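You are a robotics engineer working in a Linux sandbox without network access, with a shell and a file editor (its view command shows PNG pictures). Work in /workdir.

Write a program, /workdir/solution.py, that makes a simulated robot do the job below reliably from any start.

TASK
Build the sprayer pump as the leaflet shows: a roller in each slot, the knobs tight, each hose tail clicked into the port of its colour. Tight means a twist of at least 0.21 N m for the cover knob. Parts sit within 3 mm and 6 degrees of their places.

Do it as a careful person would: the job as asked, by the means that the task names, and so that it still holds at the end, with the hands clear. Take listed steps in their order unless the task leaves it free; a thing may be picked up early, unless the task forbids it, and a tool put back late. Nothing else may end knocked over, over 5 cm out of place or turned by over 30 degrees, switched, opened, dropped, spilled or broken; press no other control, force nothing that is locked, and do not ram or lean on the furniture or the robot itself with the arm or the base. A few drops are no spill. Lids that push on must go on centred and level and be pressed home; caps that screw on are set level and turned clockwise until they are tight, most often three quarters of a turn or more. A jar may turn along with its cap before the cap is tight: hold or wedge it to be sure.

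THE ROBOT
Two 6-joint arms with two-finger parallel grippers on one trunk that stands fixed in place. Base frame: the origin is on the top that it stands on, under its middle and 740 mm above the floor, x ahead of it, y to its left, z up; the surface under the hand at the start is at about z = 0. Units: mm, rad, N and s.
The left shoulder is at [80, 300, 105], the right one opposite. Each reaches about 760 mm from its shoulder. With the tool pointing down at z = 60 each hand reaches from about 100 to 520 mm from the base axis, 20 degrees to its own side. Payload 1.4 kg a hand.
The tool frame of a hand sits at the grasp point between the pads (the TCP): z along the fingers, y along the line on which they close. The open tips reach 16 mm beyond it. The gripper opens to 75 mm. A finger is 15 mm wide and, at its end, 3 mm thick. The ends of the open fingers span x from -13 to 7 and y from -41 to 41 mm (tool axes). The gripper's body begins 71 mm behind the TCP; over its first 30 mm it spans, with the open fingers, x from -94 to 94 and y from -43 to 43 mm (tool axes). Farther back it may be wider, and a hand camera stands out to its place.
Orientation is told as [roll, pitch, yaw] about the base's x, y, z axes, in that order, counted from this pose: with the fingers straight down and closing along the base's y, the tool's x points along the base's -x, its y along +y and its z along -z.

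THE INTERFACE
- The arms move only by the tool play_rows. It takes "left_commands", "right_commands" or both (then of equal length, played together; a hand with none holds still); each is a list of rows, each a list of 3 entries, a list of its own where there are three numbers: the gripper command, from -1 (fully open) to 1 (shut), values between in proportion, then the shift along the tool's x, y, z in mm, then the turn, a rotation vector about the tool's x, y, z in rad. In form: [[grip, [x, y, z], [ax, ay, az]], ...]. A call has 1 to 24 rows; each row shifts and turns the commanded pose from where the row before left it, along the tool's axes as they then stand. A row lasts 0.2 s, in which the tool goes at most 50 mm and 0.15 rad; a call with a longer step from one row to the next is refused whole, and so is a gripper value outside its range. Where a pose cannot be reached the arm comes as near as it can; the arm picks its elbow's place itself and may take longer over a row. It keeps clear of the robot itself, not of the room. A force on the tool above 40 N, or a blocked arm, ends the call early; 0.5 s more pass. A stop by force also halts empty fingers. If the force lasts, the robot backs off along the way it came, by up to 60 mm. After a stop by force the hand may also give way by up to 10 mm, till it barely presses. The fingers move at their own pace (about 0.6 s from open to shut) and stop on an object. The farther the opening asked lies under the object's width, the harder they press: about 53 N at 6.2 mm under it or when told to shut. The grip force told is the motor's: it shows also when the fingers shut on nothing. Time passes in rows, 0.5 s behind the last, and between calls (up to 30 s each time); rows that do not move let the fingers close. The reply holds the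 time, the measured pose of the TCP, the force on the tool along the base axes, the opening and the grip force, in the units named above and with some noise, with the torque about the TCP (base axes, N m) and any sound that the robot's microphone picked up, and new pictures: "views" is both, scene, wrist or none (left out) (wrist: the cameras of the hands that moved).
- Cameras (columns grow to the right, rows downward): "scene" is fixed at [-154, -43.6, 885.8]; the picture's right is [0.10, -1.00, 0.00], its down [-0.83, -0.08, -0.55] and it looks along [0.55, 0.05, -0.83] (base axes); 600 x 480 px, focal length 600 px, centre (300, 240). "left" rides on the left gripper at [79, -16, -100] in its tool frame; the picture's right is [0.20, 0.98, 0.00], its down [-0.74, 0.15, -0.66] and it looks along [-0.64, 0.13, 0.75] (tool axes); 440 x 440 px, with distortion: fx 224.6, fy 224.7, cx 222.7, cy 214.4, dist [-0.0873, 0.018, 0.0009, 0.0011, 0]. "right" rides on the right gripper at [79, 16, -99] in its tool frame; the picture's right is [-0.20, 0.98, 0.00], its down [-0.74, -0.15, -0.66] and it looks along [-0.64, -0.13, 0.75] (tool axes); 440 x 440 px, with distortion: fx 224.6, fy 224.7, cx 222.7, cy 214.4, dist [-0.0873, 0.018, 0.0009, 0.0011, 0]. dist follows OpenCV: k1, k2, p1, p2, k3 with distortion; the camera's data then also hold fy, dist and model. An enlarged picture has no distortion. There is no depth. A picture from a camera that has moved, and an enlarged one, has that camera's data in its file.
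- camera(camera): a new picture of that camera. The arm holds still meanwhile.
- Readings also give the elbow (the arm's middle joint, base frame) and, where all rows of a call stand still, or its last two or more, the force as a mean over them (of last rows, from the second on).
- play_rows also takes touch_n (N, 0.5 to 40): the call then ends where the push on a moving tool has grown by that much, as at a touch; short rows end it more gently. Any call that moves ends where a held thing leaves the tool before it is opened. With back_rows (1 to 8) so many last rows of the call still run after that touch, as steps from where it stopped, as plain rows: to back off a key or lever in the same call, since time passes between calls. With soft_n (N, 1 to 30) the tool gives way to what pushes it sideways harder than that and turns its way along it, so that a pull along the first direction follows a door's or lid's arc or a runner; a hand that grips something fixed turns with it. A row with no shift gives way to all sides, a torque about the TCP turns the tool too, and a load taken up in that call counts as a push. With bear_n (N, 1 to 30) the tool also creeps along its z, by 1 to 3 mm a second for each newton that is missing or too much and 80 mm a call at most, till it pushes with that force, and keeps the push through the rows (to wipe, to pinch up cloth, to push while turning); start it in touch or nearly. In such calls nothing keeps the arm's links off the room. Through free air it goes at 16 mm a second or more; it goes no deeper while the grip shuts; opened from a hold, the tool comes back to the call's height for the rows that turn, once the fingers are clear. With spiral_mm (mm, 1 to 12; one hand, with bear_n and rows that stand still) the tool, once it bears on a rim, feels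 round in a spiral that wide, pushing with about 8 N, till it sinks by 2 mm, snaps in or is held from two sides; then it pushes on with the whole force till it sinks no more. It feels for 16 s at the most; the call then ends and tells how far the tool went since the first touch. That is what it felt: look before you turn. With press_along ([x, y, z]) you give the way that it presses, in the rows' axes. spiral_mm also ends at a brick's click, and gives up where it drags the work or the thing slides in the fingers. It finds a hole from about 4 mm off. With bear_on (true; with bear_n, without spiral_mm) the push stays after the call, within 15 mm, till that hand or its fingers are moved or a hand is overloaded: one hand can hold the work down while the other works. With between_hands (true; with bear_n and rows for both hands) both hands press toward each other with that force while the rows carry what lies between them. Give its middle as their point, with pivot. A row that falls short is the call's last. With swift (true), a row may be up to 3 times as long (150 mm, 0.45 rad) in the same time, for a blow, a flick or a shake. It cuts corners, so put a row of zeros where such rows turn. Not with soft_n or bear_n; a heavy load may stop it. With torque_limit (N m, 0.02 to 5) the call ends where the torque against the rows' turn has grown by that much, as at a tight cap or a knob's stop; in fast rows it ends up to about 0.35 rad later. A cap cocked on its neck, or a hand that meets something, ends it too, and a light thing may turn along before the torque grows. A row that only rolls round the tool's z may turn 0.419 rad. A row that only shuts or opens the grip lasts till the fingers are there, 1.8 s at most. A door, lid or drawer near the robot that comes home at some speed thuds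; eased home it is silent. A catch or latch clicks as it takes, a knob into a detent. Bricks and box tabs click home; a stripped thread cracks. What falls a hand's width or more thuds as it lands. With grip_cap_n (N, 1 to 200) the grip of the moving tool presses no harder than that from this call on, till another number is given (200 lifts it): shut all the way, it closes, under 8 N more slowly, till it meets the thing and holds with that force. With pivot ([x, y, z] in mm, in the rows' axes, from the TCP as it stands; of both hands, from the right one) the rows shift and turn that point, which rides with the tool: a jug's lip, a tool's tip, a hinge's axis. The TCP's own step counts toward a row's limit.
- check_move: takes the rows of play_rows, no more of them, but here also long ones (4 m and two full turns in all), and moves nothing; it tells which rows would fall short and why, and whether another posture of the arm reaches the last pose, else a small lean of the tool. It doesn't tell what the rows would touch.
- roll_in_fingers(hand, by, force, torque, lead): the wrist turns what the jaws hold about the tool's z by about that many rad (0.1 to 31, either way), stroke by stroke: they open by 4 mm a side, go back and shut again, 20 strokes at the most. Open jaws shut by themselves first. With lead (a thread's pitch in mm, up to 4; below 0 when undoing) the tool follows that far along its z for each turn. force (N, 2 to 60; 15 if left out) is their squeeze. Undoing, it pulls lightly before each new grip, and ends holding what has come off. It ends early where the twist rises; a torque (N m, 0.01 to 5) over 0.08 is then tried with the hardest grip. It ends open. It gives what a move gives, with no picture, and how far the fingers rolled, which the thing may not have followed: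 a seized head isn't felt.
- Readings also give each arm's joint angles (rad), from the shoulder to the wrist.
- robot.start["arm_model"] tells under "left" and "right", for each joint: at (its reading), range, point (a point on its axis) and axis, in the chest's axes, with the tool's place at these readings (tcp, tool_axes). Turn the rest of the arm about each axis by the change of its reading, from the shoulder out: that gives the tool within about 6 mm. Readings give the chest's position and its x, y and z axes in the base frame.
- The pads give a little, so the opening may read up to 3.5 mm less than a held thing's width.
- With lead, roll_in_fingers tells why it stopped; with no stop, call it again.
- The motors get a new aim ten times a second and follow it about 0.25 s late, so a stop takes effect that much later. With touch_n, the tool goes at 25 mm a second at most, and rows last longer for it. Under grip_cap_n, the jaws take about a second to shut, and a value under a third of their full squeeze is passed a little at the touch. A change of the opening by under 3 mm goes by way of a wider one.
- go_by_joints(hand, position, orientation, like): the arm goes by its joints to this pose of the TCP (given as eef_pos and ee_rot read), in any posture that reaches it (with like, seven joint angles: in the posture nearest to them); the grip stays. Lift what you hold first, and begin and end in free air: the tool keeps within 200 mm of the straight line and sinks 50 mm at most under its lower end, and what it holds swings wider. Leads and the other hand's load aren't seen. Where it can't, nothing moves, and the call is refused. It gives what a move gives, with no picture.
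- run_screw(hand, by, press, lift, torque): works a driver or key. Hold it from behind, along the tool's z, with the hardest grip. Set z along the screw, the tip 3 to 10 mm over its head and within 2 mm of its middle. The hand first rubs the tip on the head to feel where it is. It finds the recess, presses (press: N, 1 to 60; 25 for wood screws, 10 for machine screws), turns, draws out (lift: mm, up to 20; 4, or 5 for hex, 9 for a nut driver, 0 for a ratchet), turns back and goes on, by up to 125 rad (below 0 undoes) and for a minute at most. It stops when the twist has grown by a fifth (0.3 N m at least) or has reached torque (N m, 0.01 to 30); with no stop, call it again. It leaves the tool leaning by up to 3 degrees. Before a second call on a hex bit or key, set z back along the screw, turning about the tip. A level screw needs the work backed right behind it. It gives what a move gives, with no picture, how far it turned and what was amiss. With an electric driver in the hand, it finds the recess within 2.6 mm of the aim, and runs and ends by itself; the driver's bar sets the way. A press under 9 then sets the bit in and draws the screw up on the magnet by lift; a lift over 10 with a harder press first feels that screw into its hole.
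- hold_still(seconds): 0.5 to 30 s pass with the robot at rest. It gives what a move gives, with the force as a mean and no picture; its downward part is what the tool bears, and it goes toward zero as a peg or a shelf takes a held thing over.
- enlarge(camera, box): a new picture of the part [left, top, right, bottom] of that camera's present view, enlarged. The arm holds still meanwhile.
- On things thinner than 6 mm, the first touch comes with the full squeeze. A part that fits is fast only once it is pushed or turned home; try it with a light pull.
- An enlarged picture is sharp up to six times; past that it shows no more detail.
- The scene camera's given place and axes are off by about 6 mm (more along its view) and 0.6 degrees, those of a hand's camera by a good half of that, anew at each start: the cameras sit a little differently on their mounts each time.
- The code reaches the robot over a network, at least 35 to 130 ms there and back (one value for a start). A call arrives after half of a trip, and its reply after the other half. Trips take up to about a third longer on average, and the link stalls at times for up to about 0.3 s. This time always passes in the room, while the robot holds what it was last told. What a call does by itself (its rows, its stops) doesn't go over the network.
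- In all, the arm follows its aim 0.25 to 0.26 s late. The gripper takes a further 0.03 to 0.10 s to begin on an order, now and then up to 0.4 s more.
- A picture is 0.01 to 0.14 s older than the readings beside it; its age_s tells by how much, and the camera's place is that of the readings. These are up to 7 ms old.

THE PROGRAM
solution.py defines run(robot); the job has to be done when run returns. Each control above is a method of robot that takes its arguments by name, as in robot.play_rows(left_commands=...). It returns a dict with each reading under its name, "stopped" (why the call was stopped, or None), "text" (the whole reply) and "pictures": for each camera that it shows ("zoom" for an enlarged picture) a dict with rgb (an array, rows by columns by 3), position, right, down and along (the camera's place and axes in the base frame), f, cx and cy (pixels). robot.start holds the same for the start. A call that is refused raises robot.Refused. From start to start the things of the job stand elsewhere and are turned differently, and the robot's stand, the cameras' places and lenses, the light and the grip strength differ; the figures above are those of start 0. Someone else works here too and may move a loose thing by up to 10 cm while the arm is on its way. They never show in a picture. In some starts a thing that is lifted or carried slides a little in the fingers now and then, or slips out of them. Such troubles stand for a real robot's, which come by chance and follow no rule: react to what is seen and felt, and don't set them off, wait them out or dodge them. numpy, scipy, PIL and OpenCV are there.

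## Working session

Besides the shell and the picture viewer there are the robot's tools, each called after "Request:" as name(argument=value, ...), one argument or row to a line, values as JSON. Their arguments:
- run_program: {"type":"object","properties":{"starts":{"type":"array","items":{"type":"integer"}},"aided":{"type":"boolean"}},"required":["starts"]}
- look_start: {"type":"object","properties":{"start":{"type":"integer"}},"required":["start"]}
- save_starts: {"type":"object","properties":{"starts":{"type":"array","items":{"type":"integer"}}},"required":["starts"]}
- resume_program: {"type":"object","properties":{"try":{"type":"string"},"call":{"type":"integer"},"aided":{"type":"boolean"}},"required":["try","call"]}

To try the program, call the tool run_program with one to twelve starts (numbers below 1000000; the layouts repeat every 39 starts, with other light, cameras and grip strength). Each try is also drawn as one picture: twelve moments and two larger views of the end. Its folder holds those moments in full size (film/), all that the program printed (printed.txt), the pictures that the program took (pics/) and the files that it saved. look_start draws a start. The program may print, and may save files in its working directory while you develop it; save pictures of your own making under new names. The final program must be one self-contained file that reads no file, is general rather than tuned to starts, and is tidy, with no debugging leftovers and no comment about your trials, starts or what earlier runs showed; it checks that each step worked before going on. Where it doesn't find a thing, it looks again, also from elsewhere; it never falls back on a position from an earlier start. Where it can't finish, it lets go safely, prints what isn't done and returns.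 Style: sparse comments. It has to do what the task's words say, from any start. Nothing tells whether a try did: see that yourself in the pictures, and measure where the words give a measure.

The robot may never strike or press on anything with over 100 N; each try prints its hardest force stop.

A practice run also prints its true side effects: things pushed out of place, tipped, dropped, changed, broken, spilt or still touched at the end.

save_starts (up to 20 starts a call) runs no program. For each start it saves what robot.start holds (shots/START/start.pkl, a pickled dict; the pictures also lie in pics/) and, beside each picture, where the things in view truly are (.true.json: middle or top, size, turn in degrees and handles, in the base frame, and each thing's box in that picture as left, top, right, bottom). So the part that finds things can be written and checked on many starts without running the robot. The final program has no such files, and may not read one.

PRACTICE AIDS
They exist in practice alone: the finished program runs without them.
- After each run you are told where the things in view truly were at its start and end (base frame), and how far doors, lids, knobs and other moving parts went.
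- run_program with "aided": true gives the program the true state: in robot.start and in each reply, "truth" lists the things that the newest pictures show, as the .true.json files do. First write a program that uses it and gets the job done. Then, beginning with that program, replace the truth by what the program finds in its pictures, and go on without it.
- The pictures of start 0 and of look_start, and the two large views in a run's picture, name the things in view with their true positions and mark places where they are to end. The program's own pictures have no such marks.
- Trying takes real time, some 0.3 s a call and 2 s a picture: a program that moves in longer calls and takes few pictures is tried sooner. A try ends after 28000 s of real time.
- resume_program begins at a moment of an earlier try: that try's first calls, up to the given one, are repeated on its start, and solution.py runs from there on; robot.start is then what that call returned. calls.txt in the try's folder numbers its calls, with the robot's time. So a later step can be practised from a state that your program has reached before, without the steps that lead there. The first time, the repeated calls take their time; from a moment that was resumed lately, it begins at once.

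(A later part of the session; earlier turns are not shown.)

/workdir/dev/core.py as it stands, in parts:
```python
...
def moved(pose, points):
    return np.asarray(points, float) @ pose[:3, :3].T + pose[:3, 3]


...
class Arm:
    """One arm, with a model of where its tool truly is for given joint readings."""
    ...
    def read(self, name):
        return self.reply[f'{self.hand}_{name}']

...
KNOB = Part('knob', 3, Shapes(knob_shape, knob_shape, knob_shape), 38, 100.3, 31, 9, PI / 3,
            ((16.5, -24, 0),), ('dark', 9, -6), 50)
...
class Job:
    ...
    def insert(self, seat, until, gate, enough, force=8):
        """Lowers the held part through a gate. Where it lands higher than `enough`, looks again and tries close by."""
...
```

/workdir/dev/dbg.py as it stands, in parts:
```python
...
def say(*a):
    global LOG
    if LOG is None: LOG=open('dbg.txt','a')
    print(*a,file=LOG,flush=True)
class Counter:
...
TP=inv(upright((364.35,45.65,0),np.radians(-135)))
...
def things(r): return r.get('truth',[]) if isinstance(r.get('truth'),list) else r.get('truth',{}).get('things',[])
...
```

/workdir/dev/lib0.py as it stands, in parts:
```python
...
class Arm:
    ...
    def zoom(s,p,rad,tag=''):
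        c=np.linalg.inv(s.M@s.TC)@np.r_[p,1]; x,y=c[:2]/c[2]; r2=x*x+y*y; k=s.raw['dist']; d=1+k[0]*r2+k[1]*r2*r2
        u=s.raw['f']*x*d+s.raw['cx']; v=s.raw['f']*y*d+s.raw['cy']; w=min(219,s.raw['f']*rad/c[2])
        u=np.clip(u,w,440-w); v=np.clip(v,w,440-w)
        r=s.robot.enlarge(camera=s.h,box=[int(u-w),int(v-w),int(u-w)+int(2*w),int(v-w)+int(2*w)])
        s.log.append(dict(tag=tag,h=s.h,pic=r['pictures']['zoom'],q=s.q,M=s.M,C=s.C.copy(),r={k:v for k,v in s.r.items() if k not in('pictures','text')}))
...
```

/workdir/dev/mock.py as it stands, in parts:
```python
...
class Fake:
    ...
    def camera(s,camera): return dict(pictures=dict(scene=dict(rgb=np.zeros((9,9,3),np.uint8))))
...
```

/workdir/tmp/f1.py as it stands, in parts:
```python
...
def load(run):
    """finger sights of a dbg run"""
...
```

```bash
cd /workdir; for s in 22 24 30 51 57; do f=runs/048_start$s/dbg.txt; a=$(grep -n "STEP knob 2" $f | cut -d: -f1); echo "== $s"; sed -n "$((a-34)),${a}p" $f | grep -E "^ *[0-9]+ +[0-9.]+ n|SEATT|RET" | cut -c1-175 | tail -22; done | head -130
```

```text
== 22
 898 1033.3 n17 foot   0.7  55.6  77.8 lag   1.2   1.1   1.0 |  -0.4  -0.1   2.8 F   3.6  -9.2  -0.7 Tz 0.08 s0 -1.0 w 28.9 50.8  {'torque_limit': 0.25}
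 899 1035.1 n3  foot   1.2  55.3  77.7 lag   1.6   0.9   0.9 |  -0.4  -0.2   2.1 F  -0.9  -0.2  -0.3 Tz -0.06 s0 -1.0 w 46.7 0.0  
 900 1039.1 n17 foot   0.2  56.2  79.5 lag   0.4   1.5   2.8 |   0.3  -0.4  -1.1 F  -0.0  -9.7  -3.8 Tz -0.07 s0 1.0 w 46.7 0.1  
 902 1040.2 n1  foot  -0.1  55.0  79.6 lag   0.1   0.4   3.1 |   0.2  -0.4   0.3 F  -0.1 -11.7  -4.1 Tz -0.06 s0 1.0 w 46.7 0.0  
 903 1041.0 n1  foot  -0.7  54.5  76.3 lag  -0.4   0.1  -0.2 |  -0.4  -0.3   0.3 F  -1.0 -11.0  -3.9 Tz -0.07 s0 1.0 w 46.7 0.1  
 904 1042.4 n3  foot  -0.3  54.6  76.6 lag  -0.1   0.4   0.1 |  -0.5  -0.2   0.5 F  -0.2   7.3   5.2 Tz -0.09 s0 1.0 w 29.4 50.5  
  RET regrip 0.08568776236479891
 905 1044.6 n17 foot  -0.4  55.6  76.4 lag   0.0   0.0   0.0 |  -0.0   0.0   0.0 F  -0.8 -10.3   0.0 Tz -0.35 s0 -1.0 w 29.4 51.2 STOP stopped in row 6 (left hand): the torque
 906 1046.4 n3  foot  -0.3  55.6  76.6 lag   0.1  -0.0   0.2 |   0.0  -0.0   0.0 F  -0.2   0.5  -0.3 Tz 0.00 s0 -0.6 w 47.3 0.0  
 908 1048.8 n5  foot  -0.5  58.4  78.0 lag  -0.6   2.3   1.3 |   0.8  -0.4  -1.6 F  -1.4 -11.6  -4.6 Tz -0.05 s0 1.0 w 47.3 0.0  
 910 1049.8 n1  foot  -0.5  56.1  77.3 lag  -0.4   1.2   0.5 |   0.4  -0.3  -0.4 F  -0.6   4.4   1.2 Tz -0.07 s0 1.0 w 47.3 0.1  
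 911 1051.2 n3  foot  -0.8  55.0  77.3 lag  -0.7   0.4   0.5 |   0.1  -0.2  -0.3 F  -0.8 -13.0  -1.4 Tz -0.09 s0 1.0 w 29.6 51.0  
  RET regrip 0.3952632665319413
 912 1052.0 n1  foot  -1.1  54.8  77.0 lag  -0.8   0.3   0.1 |   0.1  -0.1   2.3 F   0.7  10.7   6.5 Tz 0.42 s0 0.2 w 29.6 50.8  
 913 1052.8 n1  foot  -1.6  55.2  77.0 lag  -1.2   0.6   0.1 |   0.4   0.0   2.9 F   0.7  10.1   5.3 Tz 0.45 s0 -0.6 w 29.6 51.4  
 914 1053.8 n1  foot  -1.7  55.4  77.0 lag  -1.3   0.8   0.2 |   0.5   0.1   2.8 F   0.5   5.3   2.2 Tz 0.47 s0 -1.0 w 29.6 51.1  
 915 1054.5 n1  foot  -0.9  55.4  76.9 lag  -0.5   0.9   0.1 |   0.4  -0.1   3.7 F   0.7   8.3   4.5 Tz 0.59 s0 -1.0 w 29.6 51.4  
  RET tighten True
 916 1056.1 n3  foot  -1.8  53.8  76.5 lag  -1.3  -0.6  -0.3 |  -0.5   0.5   0.5 F   0.4   7.0   3.9 Tz 0.04 s0 -0.2 w 39.5 0.0  
 917 1057.5 n4  tip   -1.9  57.1 112.8 lag  -0.2   2.9   2.2 |   1.0   0.1  -0.1 F   0.7 -11.4  -4.9 Tz 0.03 s0 -1.0 w 39.5 0.1  
  SEATT cover knob est seat (-0.68 54.31 100.45 yaw 90.1 lean 0.18 -0.06) true [ 0.  54.7 88. ] 63.0 0 [76.0, 100.0]
  RET fit_knob None
== 24
 587  783.5 n3  foot   0.6  55.7  76.9 lag   1.1   0.6  -0.7 |  -0.1   0.7   0.8 F  -0.1   1.8   1.0 Tz 0.08 s0 -1.0 w 47.1 0.1  
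 588  787.6 n17 foot   0.0  57.8  77.3 lag   0.1   2.4  -0.4 |   0.4  -0.1  -1.4 F  -0.2 -10.9  -3.5 Tz -0.02 s0 1.0 w 47.1 0.1  
 590  788.8 n1  foot   0.0  56.1  77.0 lag  -0.0   0.9   0.1 |   0.2  -0.2  -0.2 F   0.3  -1.6   1.9 Tz -0.05 s0 1.0 w 47.1 0.0  
 591  790.2 n3  foot  -0.2  55.4  77.0 lag  -0.1   0.4  -0.0 |   0.1   0.1  -0.1 F  -0.4   4.2   5.0 Tz -0.04 s0 1.0 w 28.8 53.6  
  RET regrip 0.6277830771268071
 592  792.5 n17 foot   1.0  56.0  77.2 lag   0.0   0.0   0.0 |   0.0  -0.0   0.0 F  -0.4  -4.8  -2.4 Tz -0.35 s0 -1.0 w 28.7 53.7 STOP stopped in row 6 (left hand): the torque
 593  793.9 n3  foot   1.7  56.3  76.9 lag   0.6   0.3  -0.2 |   0.2  -0.3   1.5 F   0.3   4.8   2.3 Tz -0.05 s0 -1.0 w 47.0 0.1  
 595  796.5 n5  foot   0.1  58.4  78.1 lag  -1.8   1.7   1.2 |   0.5  -0.4  -0.9 F  -0.9  -4.9  -1.3 Tz -0.07 s0 1.0 w 47.0 0.1  
 597  797.6 n1  foot  -0.4  57.1  79.7 lag  -0.4   1.7   2.4 |   0.6   0.3  -0.1 F  -0.6 -10.7  -3.8 Tz 0.03 s0 -0.6 w 47.0 0.1  
 598  798.5 n1  foot  -0.3  53.0  76.3 lag  -0.3  -1.9  -0.9 |  -0.4   0.1  -0.1 F   0.9   3.8   2.5 Tz -0.04 s0 -1.0 w 47.0 0.1  
 599  799.3 n1  foot  -0.3  55.5  77.5 lag  -0.3   0.4   0.3 |   0.0   0.2  -0.1 F   0.7 -11.2  -4.0 Tz -0.02 s0 -1.0 w 47.0 0.1  
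 600  800.7 n3  foot  -0.5  55.0  77.0 lag  -0.5  -0.2  -0.2 |   0.1   0.3  -0.1 F   0.6  10.7   6.0 Tz 0.00 s0 -0.2 w 29.0 53.8  
  RET regrip 0.8395123319856594
 601  801.6 n1  foot  -0.3  55.1  76.9 lag  -0.2   0.0  -0.3 |   0.3   0.3   2.1 F   0.5  10.5   6.9 Tz 0.40 s0 -1.0 w 29.0 54.3  
 602  802.4 n1  foot  -0.3  55.1  76.8 lag  -0.2   0.2  -0.4 |   0.1   0.1   3.3 F   2.1   6.8   5.7 Tz 0.49 s0 -1.0 w 29.0 53.7  
 603  803.3 n1  foot  -0.4  55.3  77.2 lag  -0.2   0.3   0.0 |   0.4   0.2   3.0 F   1.0   9.6   6.5 Tz 0.49 s0 -1.0 w 29.0 53.9  
 604  804.1 n1  foot   0.2  55.3  77.0 lag   0.4   0.3  -0.2 |   0.4   0.1   3.6 F   1.0   8.6   7.9 Tz 0.57 s0 -1.0 w 29.0 54.3  
  RET tighten True
 605  805.7 n3  foot  -0.8  53.8  76.7 lag  -0.6  -1.0  -0.6 |  -0.4   0.6   0.6 F  -0.3   1.4   2.0 Tz 0.02 s0 -1.0 w 39.4 0.0  
 606  807.2 n4  tip   -1.3  55.5 110.8 lag  -0.6   1.4   0.1 |   0.5   0.1   0.0 F   1.0 -11.2  -5.6 Tz 0.02 s0 -1.0 w 39.4 0.1  
  SEATT cover knob est seat (0.34 55.17 100.34 yaw 90.2 lean 0.38 -0.05) true [ 0.  54.7 88. ] 63.0 0 [76.0, 100.0]
  RET fit_knob None
== 30
 648  795.9 n1  foot  -0.8  51.7  75.2 lag  -0.3  -1.7  -2.0 |  -1.0   0.1   0.0 F  -0.8   1.0  -2.8 Tz -0.04 s0 1.0 w 47.5 0.1  
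 649  796.7 n1  foot  -1.1  57.4  80.8 lag  -0.6   3.3   3.5 |   0.4   0.2   0.0 F   0.8  -7.7  -4.5 Tz -0.06 s0 1.0 w 47.5 0.1  
 650  797.4 n1  foot  -1.4  55.1  78.2 lag  -1.0   1.3   0.9 |  -0.1   0.1   0.1 F  -0.8   4.6   1.1 Tz -0.04 s0 1.0 w 47.5 0.0  
 651  798.8 n3  foot  -1.5  54.7  79.1 lag  -1.0   1.1   1.8 |  -0.5   0.2   0.1 F   1.4 -14.7  -1.4 Tz -0.08 s0 0.2 w 29.6 51.0  
  RET regrip 0.6705644090412619
 652  801.6 n19 foot  -1.4  55.0  78.6 lag   0.0   0.0   0.0 |   0.0   0.0  -0.0 F  -1.4   3.0   2.5 Tz -0.32 s0 1.0 w 29.6 50.5 STOP stopped in row 9 (left hand): the torque 
 653  803.0 n3  foot  -0.4  55.3  78.3 lag   0.9   0.3  -0.2 |  -0.0  -0.3   1.3 F   0.1   1.2   0.3 Tz -0.09 s0 1.0 w 47.7 0.1  
 655  805.9 n8  foot   1.3  57.2  80.1 lag   1.5   1.6   1.7 |   0.5  -0.2  -2.0 F  -0.1 -11.8  -4.2 Tz -0.09 s0 0.2 w 47.7 0.0  
 657  806.9 n1  foot   1.8  54.1  77.8 lag   1.7   0.2   0.8 |  -0.2  -0.3  -0.7 F   0.0   4.0   2.4 Tz -0.05 s0 0.2 w 47.7 0.0  
 658  807.6 n1  foot   1.4  50.8  74.4 lag   1.3  -2.7  -2.6 |  -0.9  -0.2  -0.4 F   1.0  11.1   3.3 Tz -0.05 s0 -1.0 w 47.7 0.1  
 659  808.4 n1  foot   0.0  56.1  78.6 lag  -0.1   2.0   1.7 |   0.3  -0.2  -0.3 F   1.0  -8.1  -3.0 Tz -0.03 s0 -1.0 w 47.7 0.0  
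 660  809.2 n1  foot   0.2  54.1  76.9 lag   0.2   0.2  -0.0 |  -0.1  -0.2  -0.3 F  -0.3   7.3   2.1 Tz -0.07 s0 -1.0 w 47.7 0.2  
 661  810.7 n3  foot   0.3  54.2  76.7 lag   0.2   0.3  -0.2 |  -0.1  -0.2  -0.3 F  -0.1   2.9   1.8 Tz -0.05 s0 -1.0 w 29.4 51.2  
  RET regrip 0.34256798709697023
 662  811.5 n1  foot   0.3  54.4  76.8 lag   0.3   0.6  -0.1 |  -0.0  -0.2   2.9 F   1.1  -8.0   1.1 Tz 0.42 s0 -1.0 w 29.4 50.8  
 663  812.3 n1  foot  -0.4  54.3  76.9 lag  -0.3   0.4  -0.1 |   0.2  -0.1   3.1 F   2.5  10.3   5.2 Tz 0.49 s0 -1.0 w 29.4 51.0  
 664  813.1 n1  foot  -0.7  54.3  76.9 lag  -0.7   0.5  -0.1 |   0.1  -0.4   3.4 F   2.2  10.9   5.1 Tz 0.54 s0 -1.0 w 29.4 50.8  
  RET tighten True
 665  814.5 n3  foot  -1.2  56.9  78.8 lag  -1.1   2.7   1.8 |   0.6  -0.0   0.7 F   0.7 -10.4  -3.6 Tz 0.05 s0 -1.0 w 39.7 0.1  
 666  815.8 n4  tip   -2.3  61.5 115.6 lag  -1.1   4.4   2.7 |   1.1   0.1   0.0 F   0.1 -10.6  -4.4 Tz -0.02 s0 -1.0 w 39.7 0.1  
  SEATT cover knob est seat (0.42 53.50 100.63 yaw 157.4 lean 0.18 0.48) true [ 0.  54.7 88. ] 73.0 0 [76.0, 100.0]
  RET fit_knob None
== 51
 616  760.9 n3  foot  -0.6  53.0  76.7 lag   0.3  -1.1  -0.8 |  -1.1   0.6   0.4 F   2.2 -11.6  -3.8 Tz 0.05 s0 -1.0 w 47.1 0.2  
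 617  764.9 n17 foot  -1.5  55.4  77.9 lag  -1.1   0.8   0.4 |  -0.5  -0.1  -1.9 F  -0.5 -11.1  -3.8 Tz -0.06 s0 1.0 w 47.1 0.1  
 619  765.8 n1  foot  -1.8  52.8  76.8 lag  -1.3  -1.1   0.1 |  -1.0  -0.0  -0.6 F  -0.3   3.8   2.1 Tz -0.07 s0 1.0 w 47.1 0.0  
 620  766.6 n1  foot  -0.7  49.7  72.5 lag  -0.1  -3.9  -4.2 |  -1.4  -0.0  -0.3 F   0.2  12.4   3.5 Tz -0.06 s0 1.0 w 47.1 0.0  
 621  767.4 n1  foot   0.0  54.3  75.7 lag   0.6   0.1  -1.0 |  -0.4  -0.0  -0.3 F  -0.4  -2.7  -3.6 Tz -0.09 s0 0.2 w 47.1 0.0  
 622  768.7 n3  foot  -0.9  54.9  76.6 lag  -0.3   0.6  -0.0 |  -0.2  -0.0  -0.2 F  -1.0 -12.0  -2.3 Tz -0.11 s0 1.0 w 29.7 58.1  
  RET regrip -0.18512520390568454
 623  771.2 n17 foot   0.4  55.7  76.2 lag   0.0   0.0   0.0 |   0.0   0.0  -0.0 F   0.3  -9.0  -0.5 Tz -0.34 s0 -1.0 w 29.7 58.2 STOP stopped in row 7 (left hand): the torque
 624  773.0 n3  foot   0.2  55.6  76.2 lag  -0.1  -0.1   0.0 |  -0.0   0.0   0.1 F  -0.4  -1.0  -0.2 Tz -0.01 s0 -1.0 w 47.5 0.1  
 626  775.7 n6  foot  -0.4  58.2  78.1 lag  -0.8   2.3   1.9 |   0.5  -0.4  -1.1 F  -0.4  -9.4  -4.0 Tz -0.07 s0 1.0 w 47.5 0.1  
 628  776.7 n1  foot  -0.1  51.8  74.4 lag   0.4  -2.4  -2.4 |  -0.8  -0.2  -0.4 F   0.9  10.8   1.8 Tz -0.06 s0 -0.6 w 47.5 0.0  
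 629  777.5 n1  foot  -0.3  54.5  76.7 lag   0.2  -0.0  -0.1 |  -0.1  -0.1  -0.5 F   0.4  -4.5  -4.0 Tz -0.06 s0 -1.0 w 47.5 0.1  
 630  778.8 n3  foot  -0.4  54.7  77.8 lag   0.1   0.1   1.0 |  -0.0  -0.2  -0.4 F   1.6   6.9   2.0 Tz -0.03 s0 -1.0 w 29.2 58.1  
  RET regrip -0.09175530230930917
 631  779.6 n1  foot  -0.0  54.7  77.9 lag   0.6   0.2   1.1 |   0.2  -0.1   2.4 F   1.8  10.9   5.7 Tz 0.40 s0 -1.0 w 29.2 58.2  
 632  780.4 n1  foot  -0.8  54.7  77.8 lag  -0.1   0.2   1.0 |   0.3  -0.0   3.2 F   1.2  11.6   4.5 Tz 0.48 s0 -1.0 w 29.2 57.6  
 633  781.2 n1  foot  -0.7  54.7  77.9 lag  -0.0   0.3   1.1 |   0.1  -0.2   3.5 F   3.2  13.8   5.4 Tz 0.56 s0 -1.0 w 29.2 57.9  
  RET tighten True
 634  782.6 n3  foot  -2.2  55.2  78.2 lag  -1.5   0.6   1.4 |   0.2   0.2   1.0 F   1.0   0.6   1.2 Tz 0.04 s0 -0.2 w 38.9 0.1  
 635  784.0 n4  tip   -2.5  59.5 114.9 lag  -0.3   4.0   2.7 |   1.4   0.1   0.1 F   0.5 -10.4  -3.1 Tz -0.03 s0 -1.0 w 38.9 0.0  
  SEATT cover knob est seat (-0.80 54.53 100.87 yaw 90.5 lean 0.05 -0.22) true [ 0.  54.7 88. ] 51.0 0 [76.0, 100.0]
  RET fit_knob None
== 57
 614  770.8 n19 foot   0.8  54.6  77.4 lag   0.7  -0.8   0.4 |  -0.0   0.2   2.7 F   1.1  -9.4   0.0 Tz 0.15 s0 -1.0 w 29.6 54.7  {'torque_limit': 0.25}
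 615  772.5 n3  foot   0.6  54.2  77.2 lag   0.5  -1.0   0.2 |  -0.2   0.3   2.1 F  -0.7   5.2   2.1 Tz 0.00 s0 -1.0 w 47.5 0.1  
 616  776.9 n19 foot   0.4  57.4  77.2 lag   0.2   1.7   0.1 |   0.7   0.2  -1.5 F  -0.3 -10.4  -3.1 Tz -0.09 s0 1.0 w 47.5 0.0  
 618  777.9 n1  foot   0.9  55.0  76.5 lag   0.2   0.3   0.2 |   0.5   0.1   0.0 F  -0.1   0.8   2.4 Tz -0.07 s0 0.2 w 47.5 0.0  
 619  779.2 n3  foot   0.6  55.7  76.6 lag  -0.1   0.8   0.2 |   0.6   0.1   0.3 F  -1.3 -12.4   1.2 Tz -0.08 s0 1.0 w 28.9 54.7  
  RET regrip 0.9285874165477139
 620  783.1 n19 foot   2.2  55.7  76.5 lag   0.0   0.0   0.0 |  -0.0  -0.0  -0.0 F  -1.0   1.0   1.0 Tz -0.23 s0 -1.0 w 28.6 55.2 STOP stopped in row 11 (left hand): the torqu
 621  784.5 n3  foot   3.1  55.8  76.5 lag   0.9   0.1  -0.0 |   0.1  -0.2   0.8 F  -1.4  -0.8  -1.2 Tz -0.09 s0 -1.0 w 46.8 0.0  
 623  787.6 n9  foot   3.6  61.8  77.8 lag   0.1   5.3   1.3 |   0.9  -0.6  -1.6 F  -0.9  -8.5  -3.0 Tz -0.03 s0 1.0 w 46.8 0.1  
 625  788.7 n1  foot   3.3  55.9  75.5 lag   2.4   0.9  -1.0 |   0.0  -0.4  -0.2 F  -0.2   6.8   2.8 Tz -0.02 s0 -0.6 w 46.8 0.0  
 626  789.5 n1  foot   1.1  55.2  75.2 lag   0.2   0.3  -1.3 |   0.0  -0.4   0.2 F   0.4  11.9   3.2 Tz 0.01 s0 -1.0 w 46.8 0.2  
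 627  790.8 n3  foot   1.4  55.3  75.3 lag   0.6   0.3  -1.2 |   0.0  -0.4  -0.0 F   0.3   5.9  -0.2 Tz -0.04 s0 -1.0 w 29.6 55.1  
  RET regrip 1.1384738255956677
 628  791.6 n1  foot   0.7  54.9  75.0 lag  -0.0  -0.1  -1.5 |   0.5  -0.2   2.6 F   1.8  13.7   4.2 Tz 0.40 s0 -1.0 w 29.6 54.6  
 629  792.3 n1  foot   0.4  54.8  75.1 lag  -0.4  -0.0  -1.4 |   0.3  -0.4   3.7 F   1.5  13.7   3.7 Tz 0.51 s0 -1.0 w 29.6 55.1  
 630  793.1 n1  foot   0.2  55.0  75.3 lag  -0.5   0.1  -1.3 |   0.5  -0.3   3.4 F   3.1  12.8   1.9 Tz 0.53 s0 -1.0 w 29.6 54.7  
 631  793.9 n1  foot   0.4  55.0  75.2 lag  -0.3   0.2  -1.3 |   0.4  -0.6   4.2 F   1.8  10.3   1.7 Tz 0.57 s0 -1.0 w 29.6 55.0  
  RET tighten True
 632  795.2 n3  foot  -1.6  52.3  75.3 lag  -2.3  -2.3  -1.2 |  -0.4  -0.1   0.9 F   1.5  10.4   3.2 Tz 0.06 s0 -1.0 w 39.5 0.1  
 633  796.6 n4  tip   -3.6  54.5 111.3 lag  -1.9   1.9   2.0 |   1.0   0.0   0.2 F  -0.7 -10.2  -3.8 Tz -0.02 s0 -1.0 w 39.5 0.0  
  SEATT cover knob est seat (1.02 55.01 99.40 yaw 97.5 lean 0.34 0.21) true [ 0.  54.7 88. ] 72.0 0 [76.0, 100.0]
  RET fit_knob None
```

View /workdir/runs/049_start64/film.png

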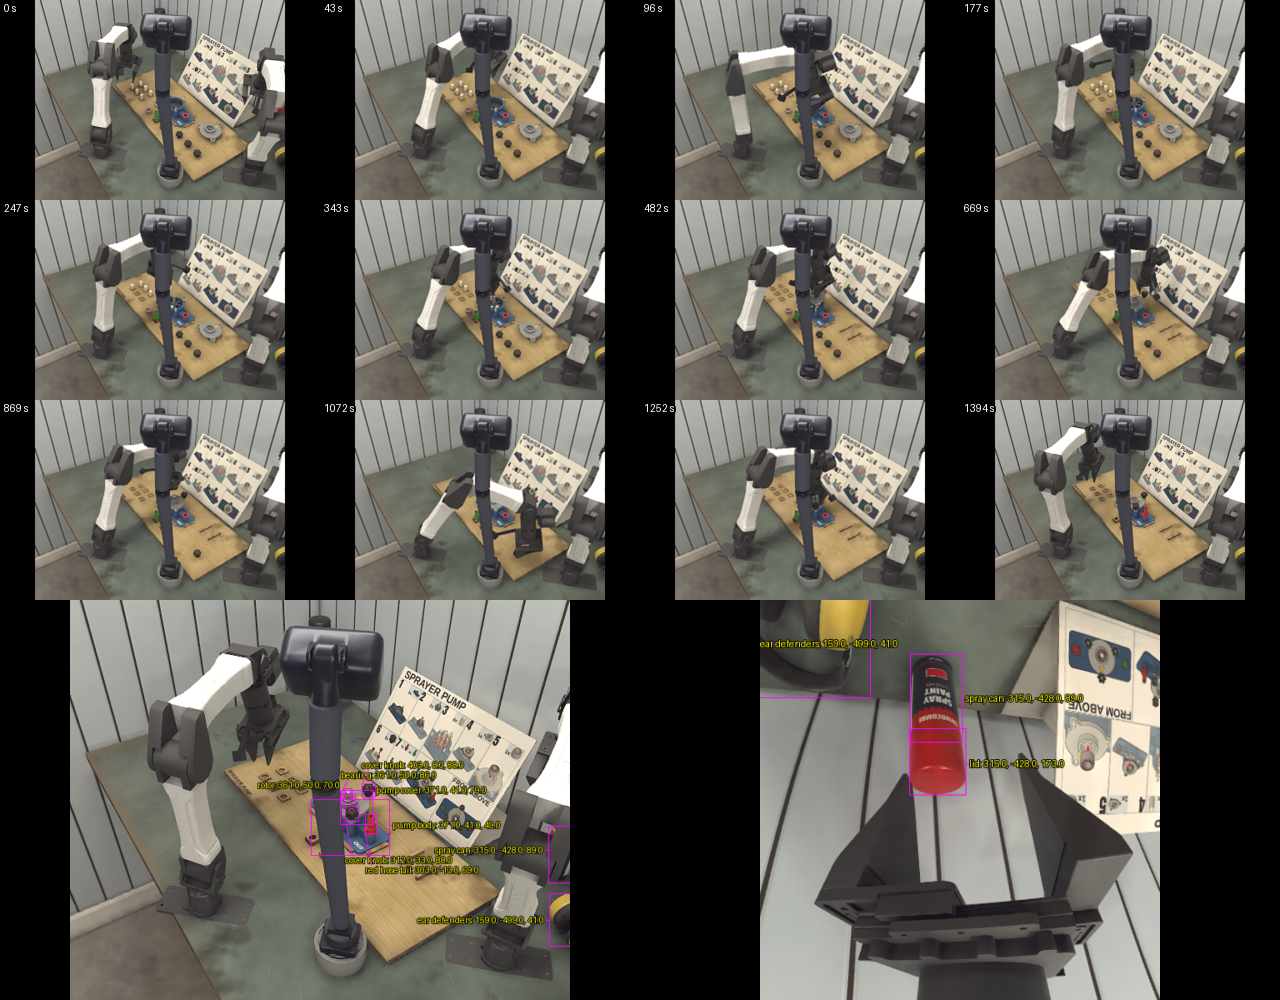

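```bash
cd /workdir && python3 - <<'EOF'
import glob,json,cv2,numpy as np
def pics(s): return sorted(glob.glob(f'runs/049_start{s}/pics/*zoom.png'),key=lambda f:int(f.split('/')[-1].split('_')[0]))
S=[32,33,34,35,36,37,38,60,61,62,63,64]
A=[];B=[]
for s in S:
    P=pics(s); F=[json.load(open(p[:-4]+'.json')) for p in P]
    def tag(i):
        im=cv2.imread(P[i]); im=cv2.resize(im,(360,360),interpolation=cv2.INTER_AREA); cv2.putText(im,f"{s} {P[i].split('/')[-1][:-9]}",(4,16),0,.55,(0,255,255),1); return im
    A.append(tag(len(P)-2))
    # the last look into the open pump: just before the camera first goes over the cover's stand
    k=[i for i,f in enumerate(F) if i>60 and f['position'][1]<-90][0]
    B.append(tag(k-1))
for n,X in(('a',A),('b',B)): cv2.imwrite(f'tmp/{n}.png',np.vstack([np.hstack(X[i:i+4]) for i in(0,4,8)]))
EOF
```

```text
Traceback (most recent call last):
  File "<stdin>", line 11, in <module>
IndexError: list index out of range
```

View /workdir/tmp/a.png

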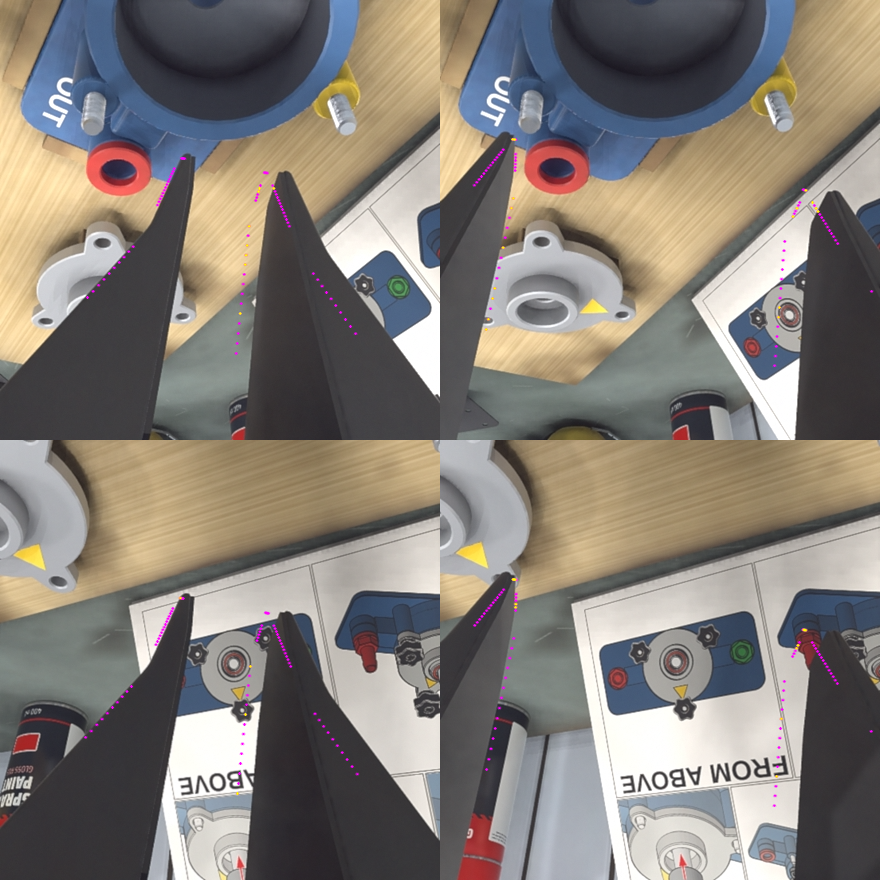

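View /workdir/tmp/b.png

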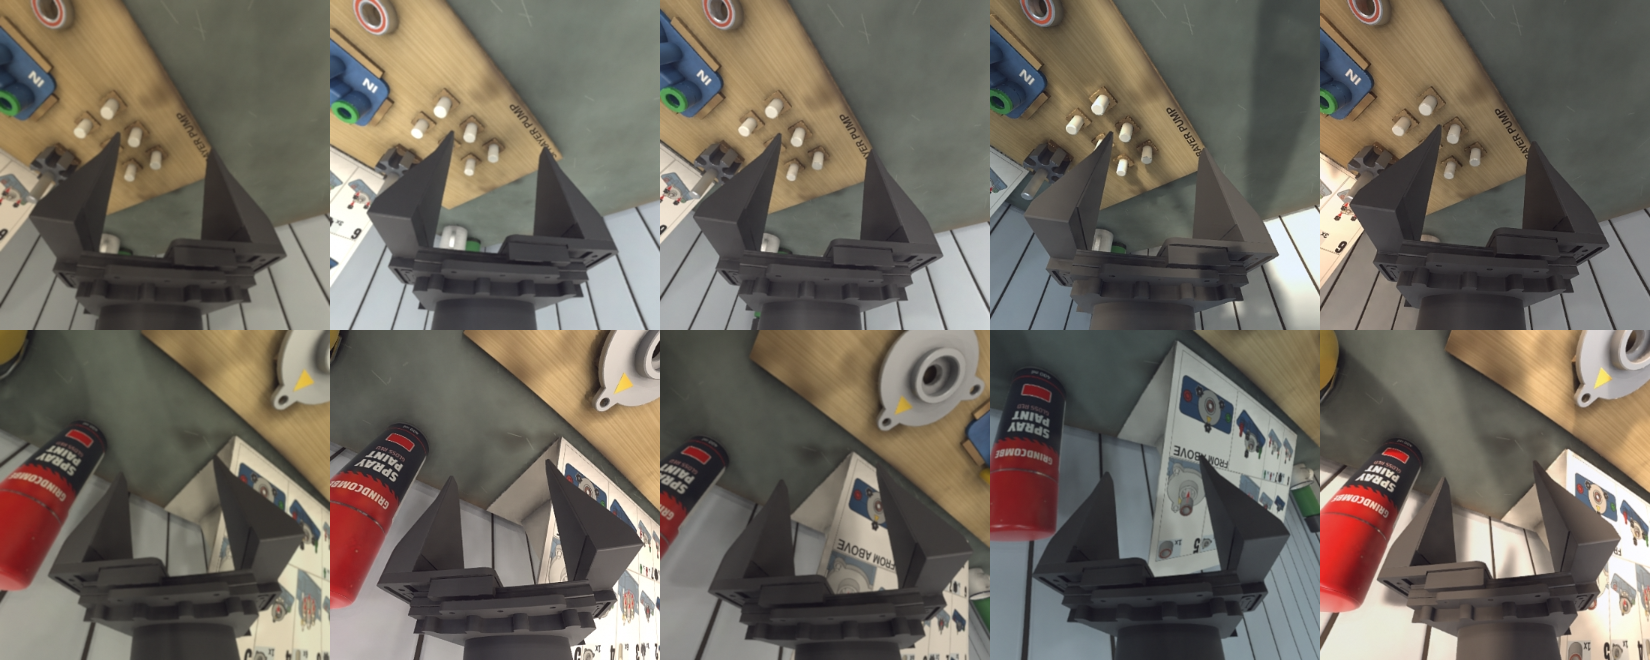

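```bash
cd /workdir && cat > tmp/k1.py <<'EOF'
import glob,json,cv2,sys,numpy as np
run=sys.argv[1]
def pics(d): return sorted(glob.glob(f'{d}/pics/*zoom.png'),key=lambda f:int(f.split('/')[-1].split('_')[0]))
A=[];B=[]
for d in sorted(glob.glob(f'runs/{run}_start*')):
    s=d.split('start')[1]; P=pics(d); F=[json.load(open(p[:-4]+'.json')) for p in P]
    def tag(i):
        im=cv2.imread(P[i]); im=cv2.resize(im,(360,360),interpolation=cv2.INTER_AREA); cv2.putText(im,f"{s} {P[i].split('/')[-1][:-9]}",(4,16),0,.55,(0,255,255),1); return im
    A.append(tag(len(P)-2))
    k=[i for i,f in enumerate(F) if i>60 and f['position'][1]<-30][0]
    B.append(tag(k-1))
for n,X in(('k_end',A),('k_rollers',B)):
    X+=[X[0]*0]*(12-len(X)); cv2.imwrite(f'tmp/{n}.png',np.vstack([np.hstack(X[i:i+4]) for i in(0,4,8)]))
EOF
python3 tmp/k1.py 049 && echo done
```

```text
done
```

View /workdir/tmp/k_end.png

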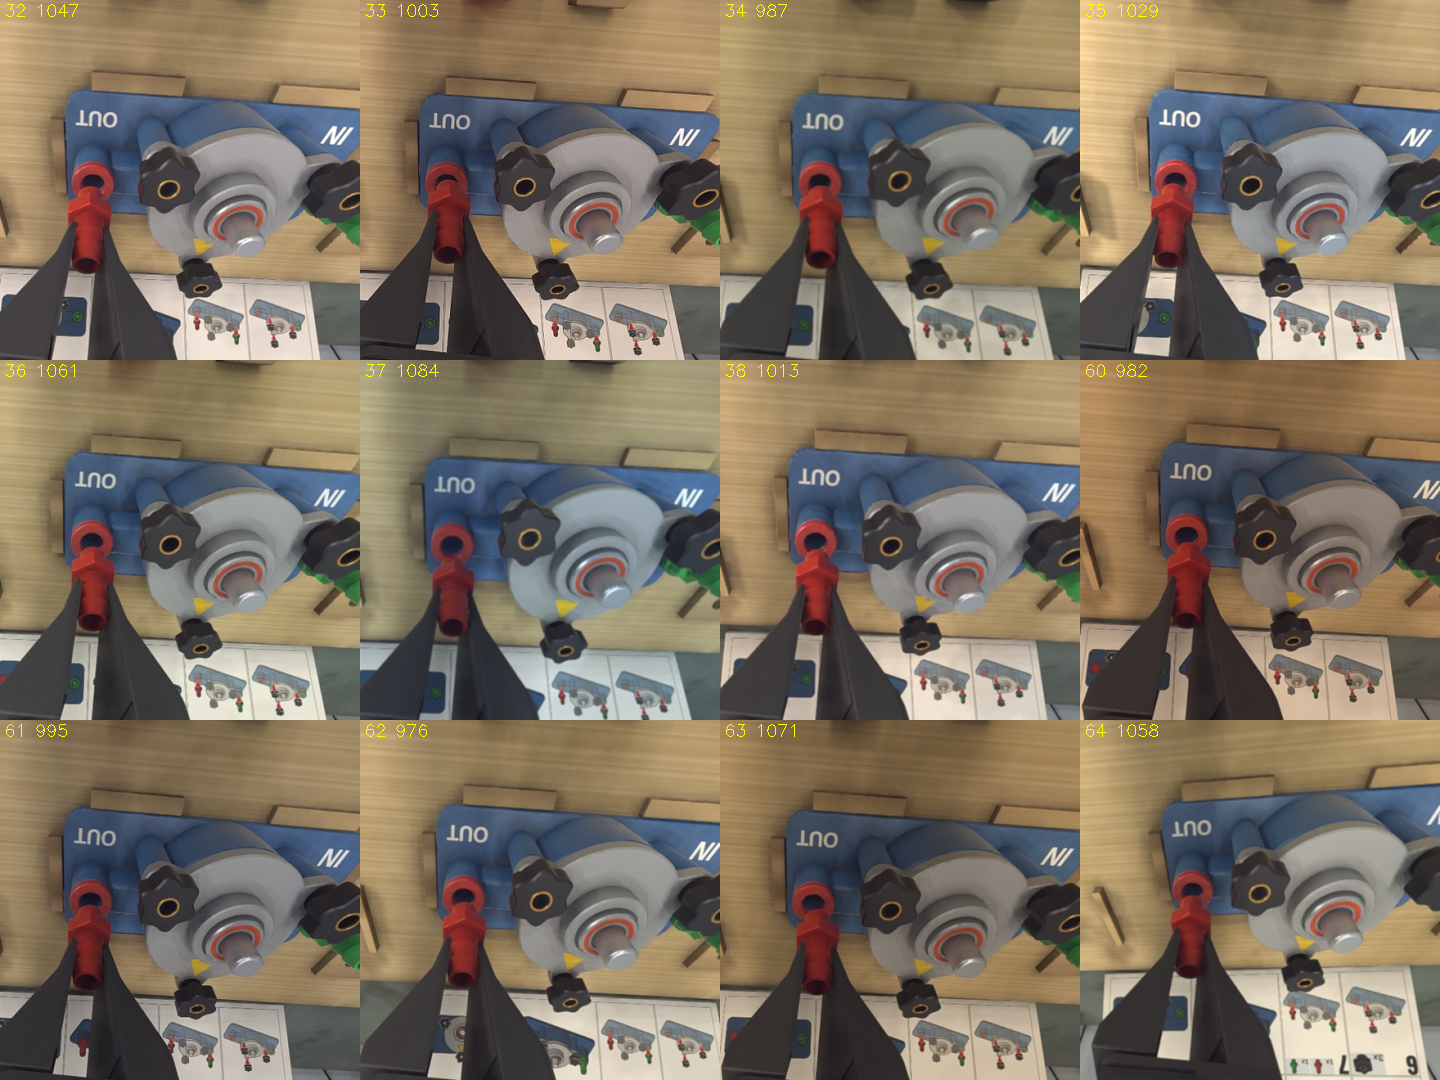

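View /workdir/tmp/k_rollers.png

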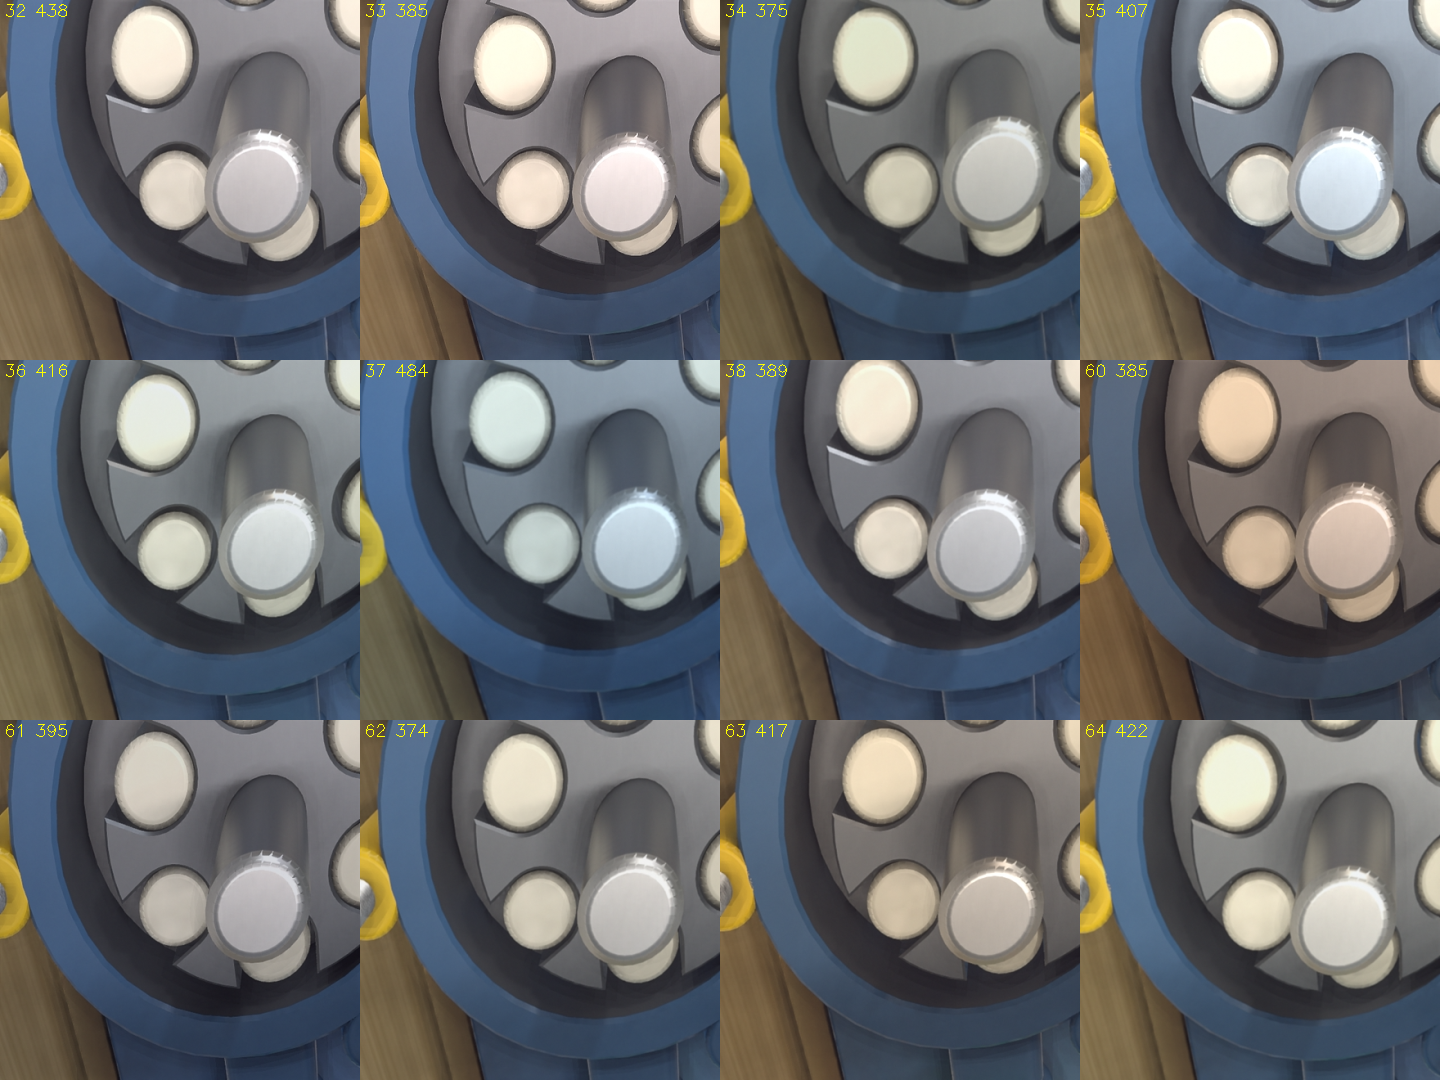

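```bash
cd /workdir && python3 - <<'EOF'
import glob,cv2,numpy as np
X=[]
for s in (63,64):
    P=sorted(glob.glob(f'runs/049_start{s}/pics/*zoom.png'),key=lambda f:int(f.split('/')[-1].split('_')[0]))
    X.append(np.hstack([cv2.resize(cv2.imread(p),(330,330)) for p in (P[-10],P[-9],P[-1])]))
cv2.imwrite('tmp/k_green.png',np.vstack(X))
EOF
cat > solution.py <<'EOF'
import sys; sys.path.insert(0,'/workdir/dev')
from dbg import *
_tw=core.Arm.twist; ON=[0]
def knob(job,tag):
    r=job.robot.camera(camera='left'); p=moved(job.arm.tool,job.foot) if job.held else None
    T=[t for t in things(r) if 'knob' in t['name']]
    if T and p is not None:
        t=min(T,key=lambda t:norm((moved(TP,t['centre'])-p)[:2])); say('  KNOB',tag,'true yaw',t['yaw'],'z',t['foot_top_z'],'Tz',job.arm.read('torque')[2])
def twist(s,point,angle,**k):
    r=_tw(s,point,angle,**k)
    if ON[0]: knob(JOB[0],'step')
    return r
core.Arm.twist=twist
_ti=core.Job.tighten
def ti(s,idle,steps):
    knob(s,'before idle %.2f'%idle); ON[0]=1
    try: return _ti(s,idle,steps)
    finally: ON[0]=0
core.Job.tighten=ti
def run(robot):
    core.run(Counter(robot))
EOF
```

```text
(no output)
```

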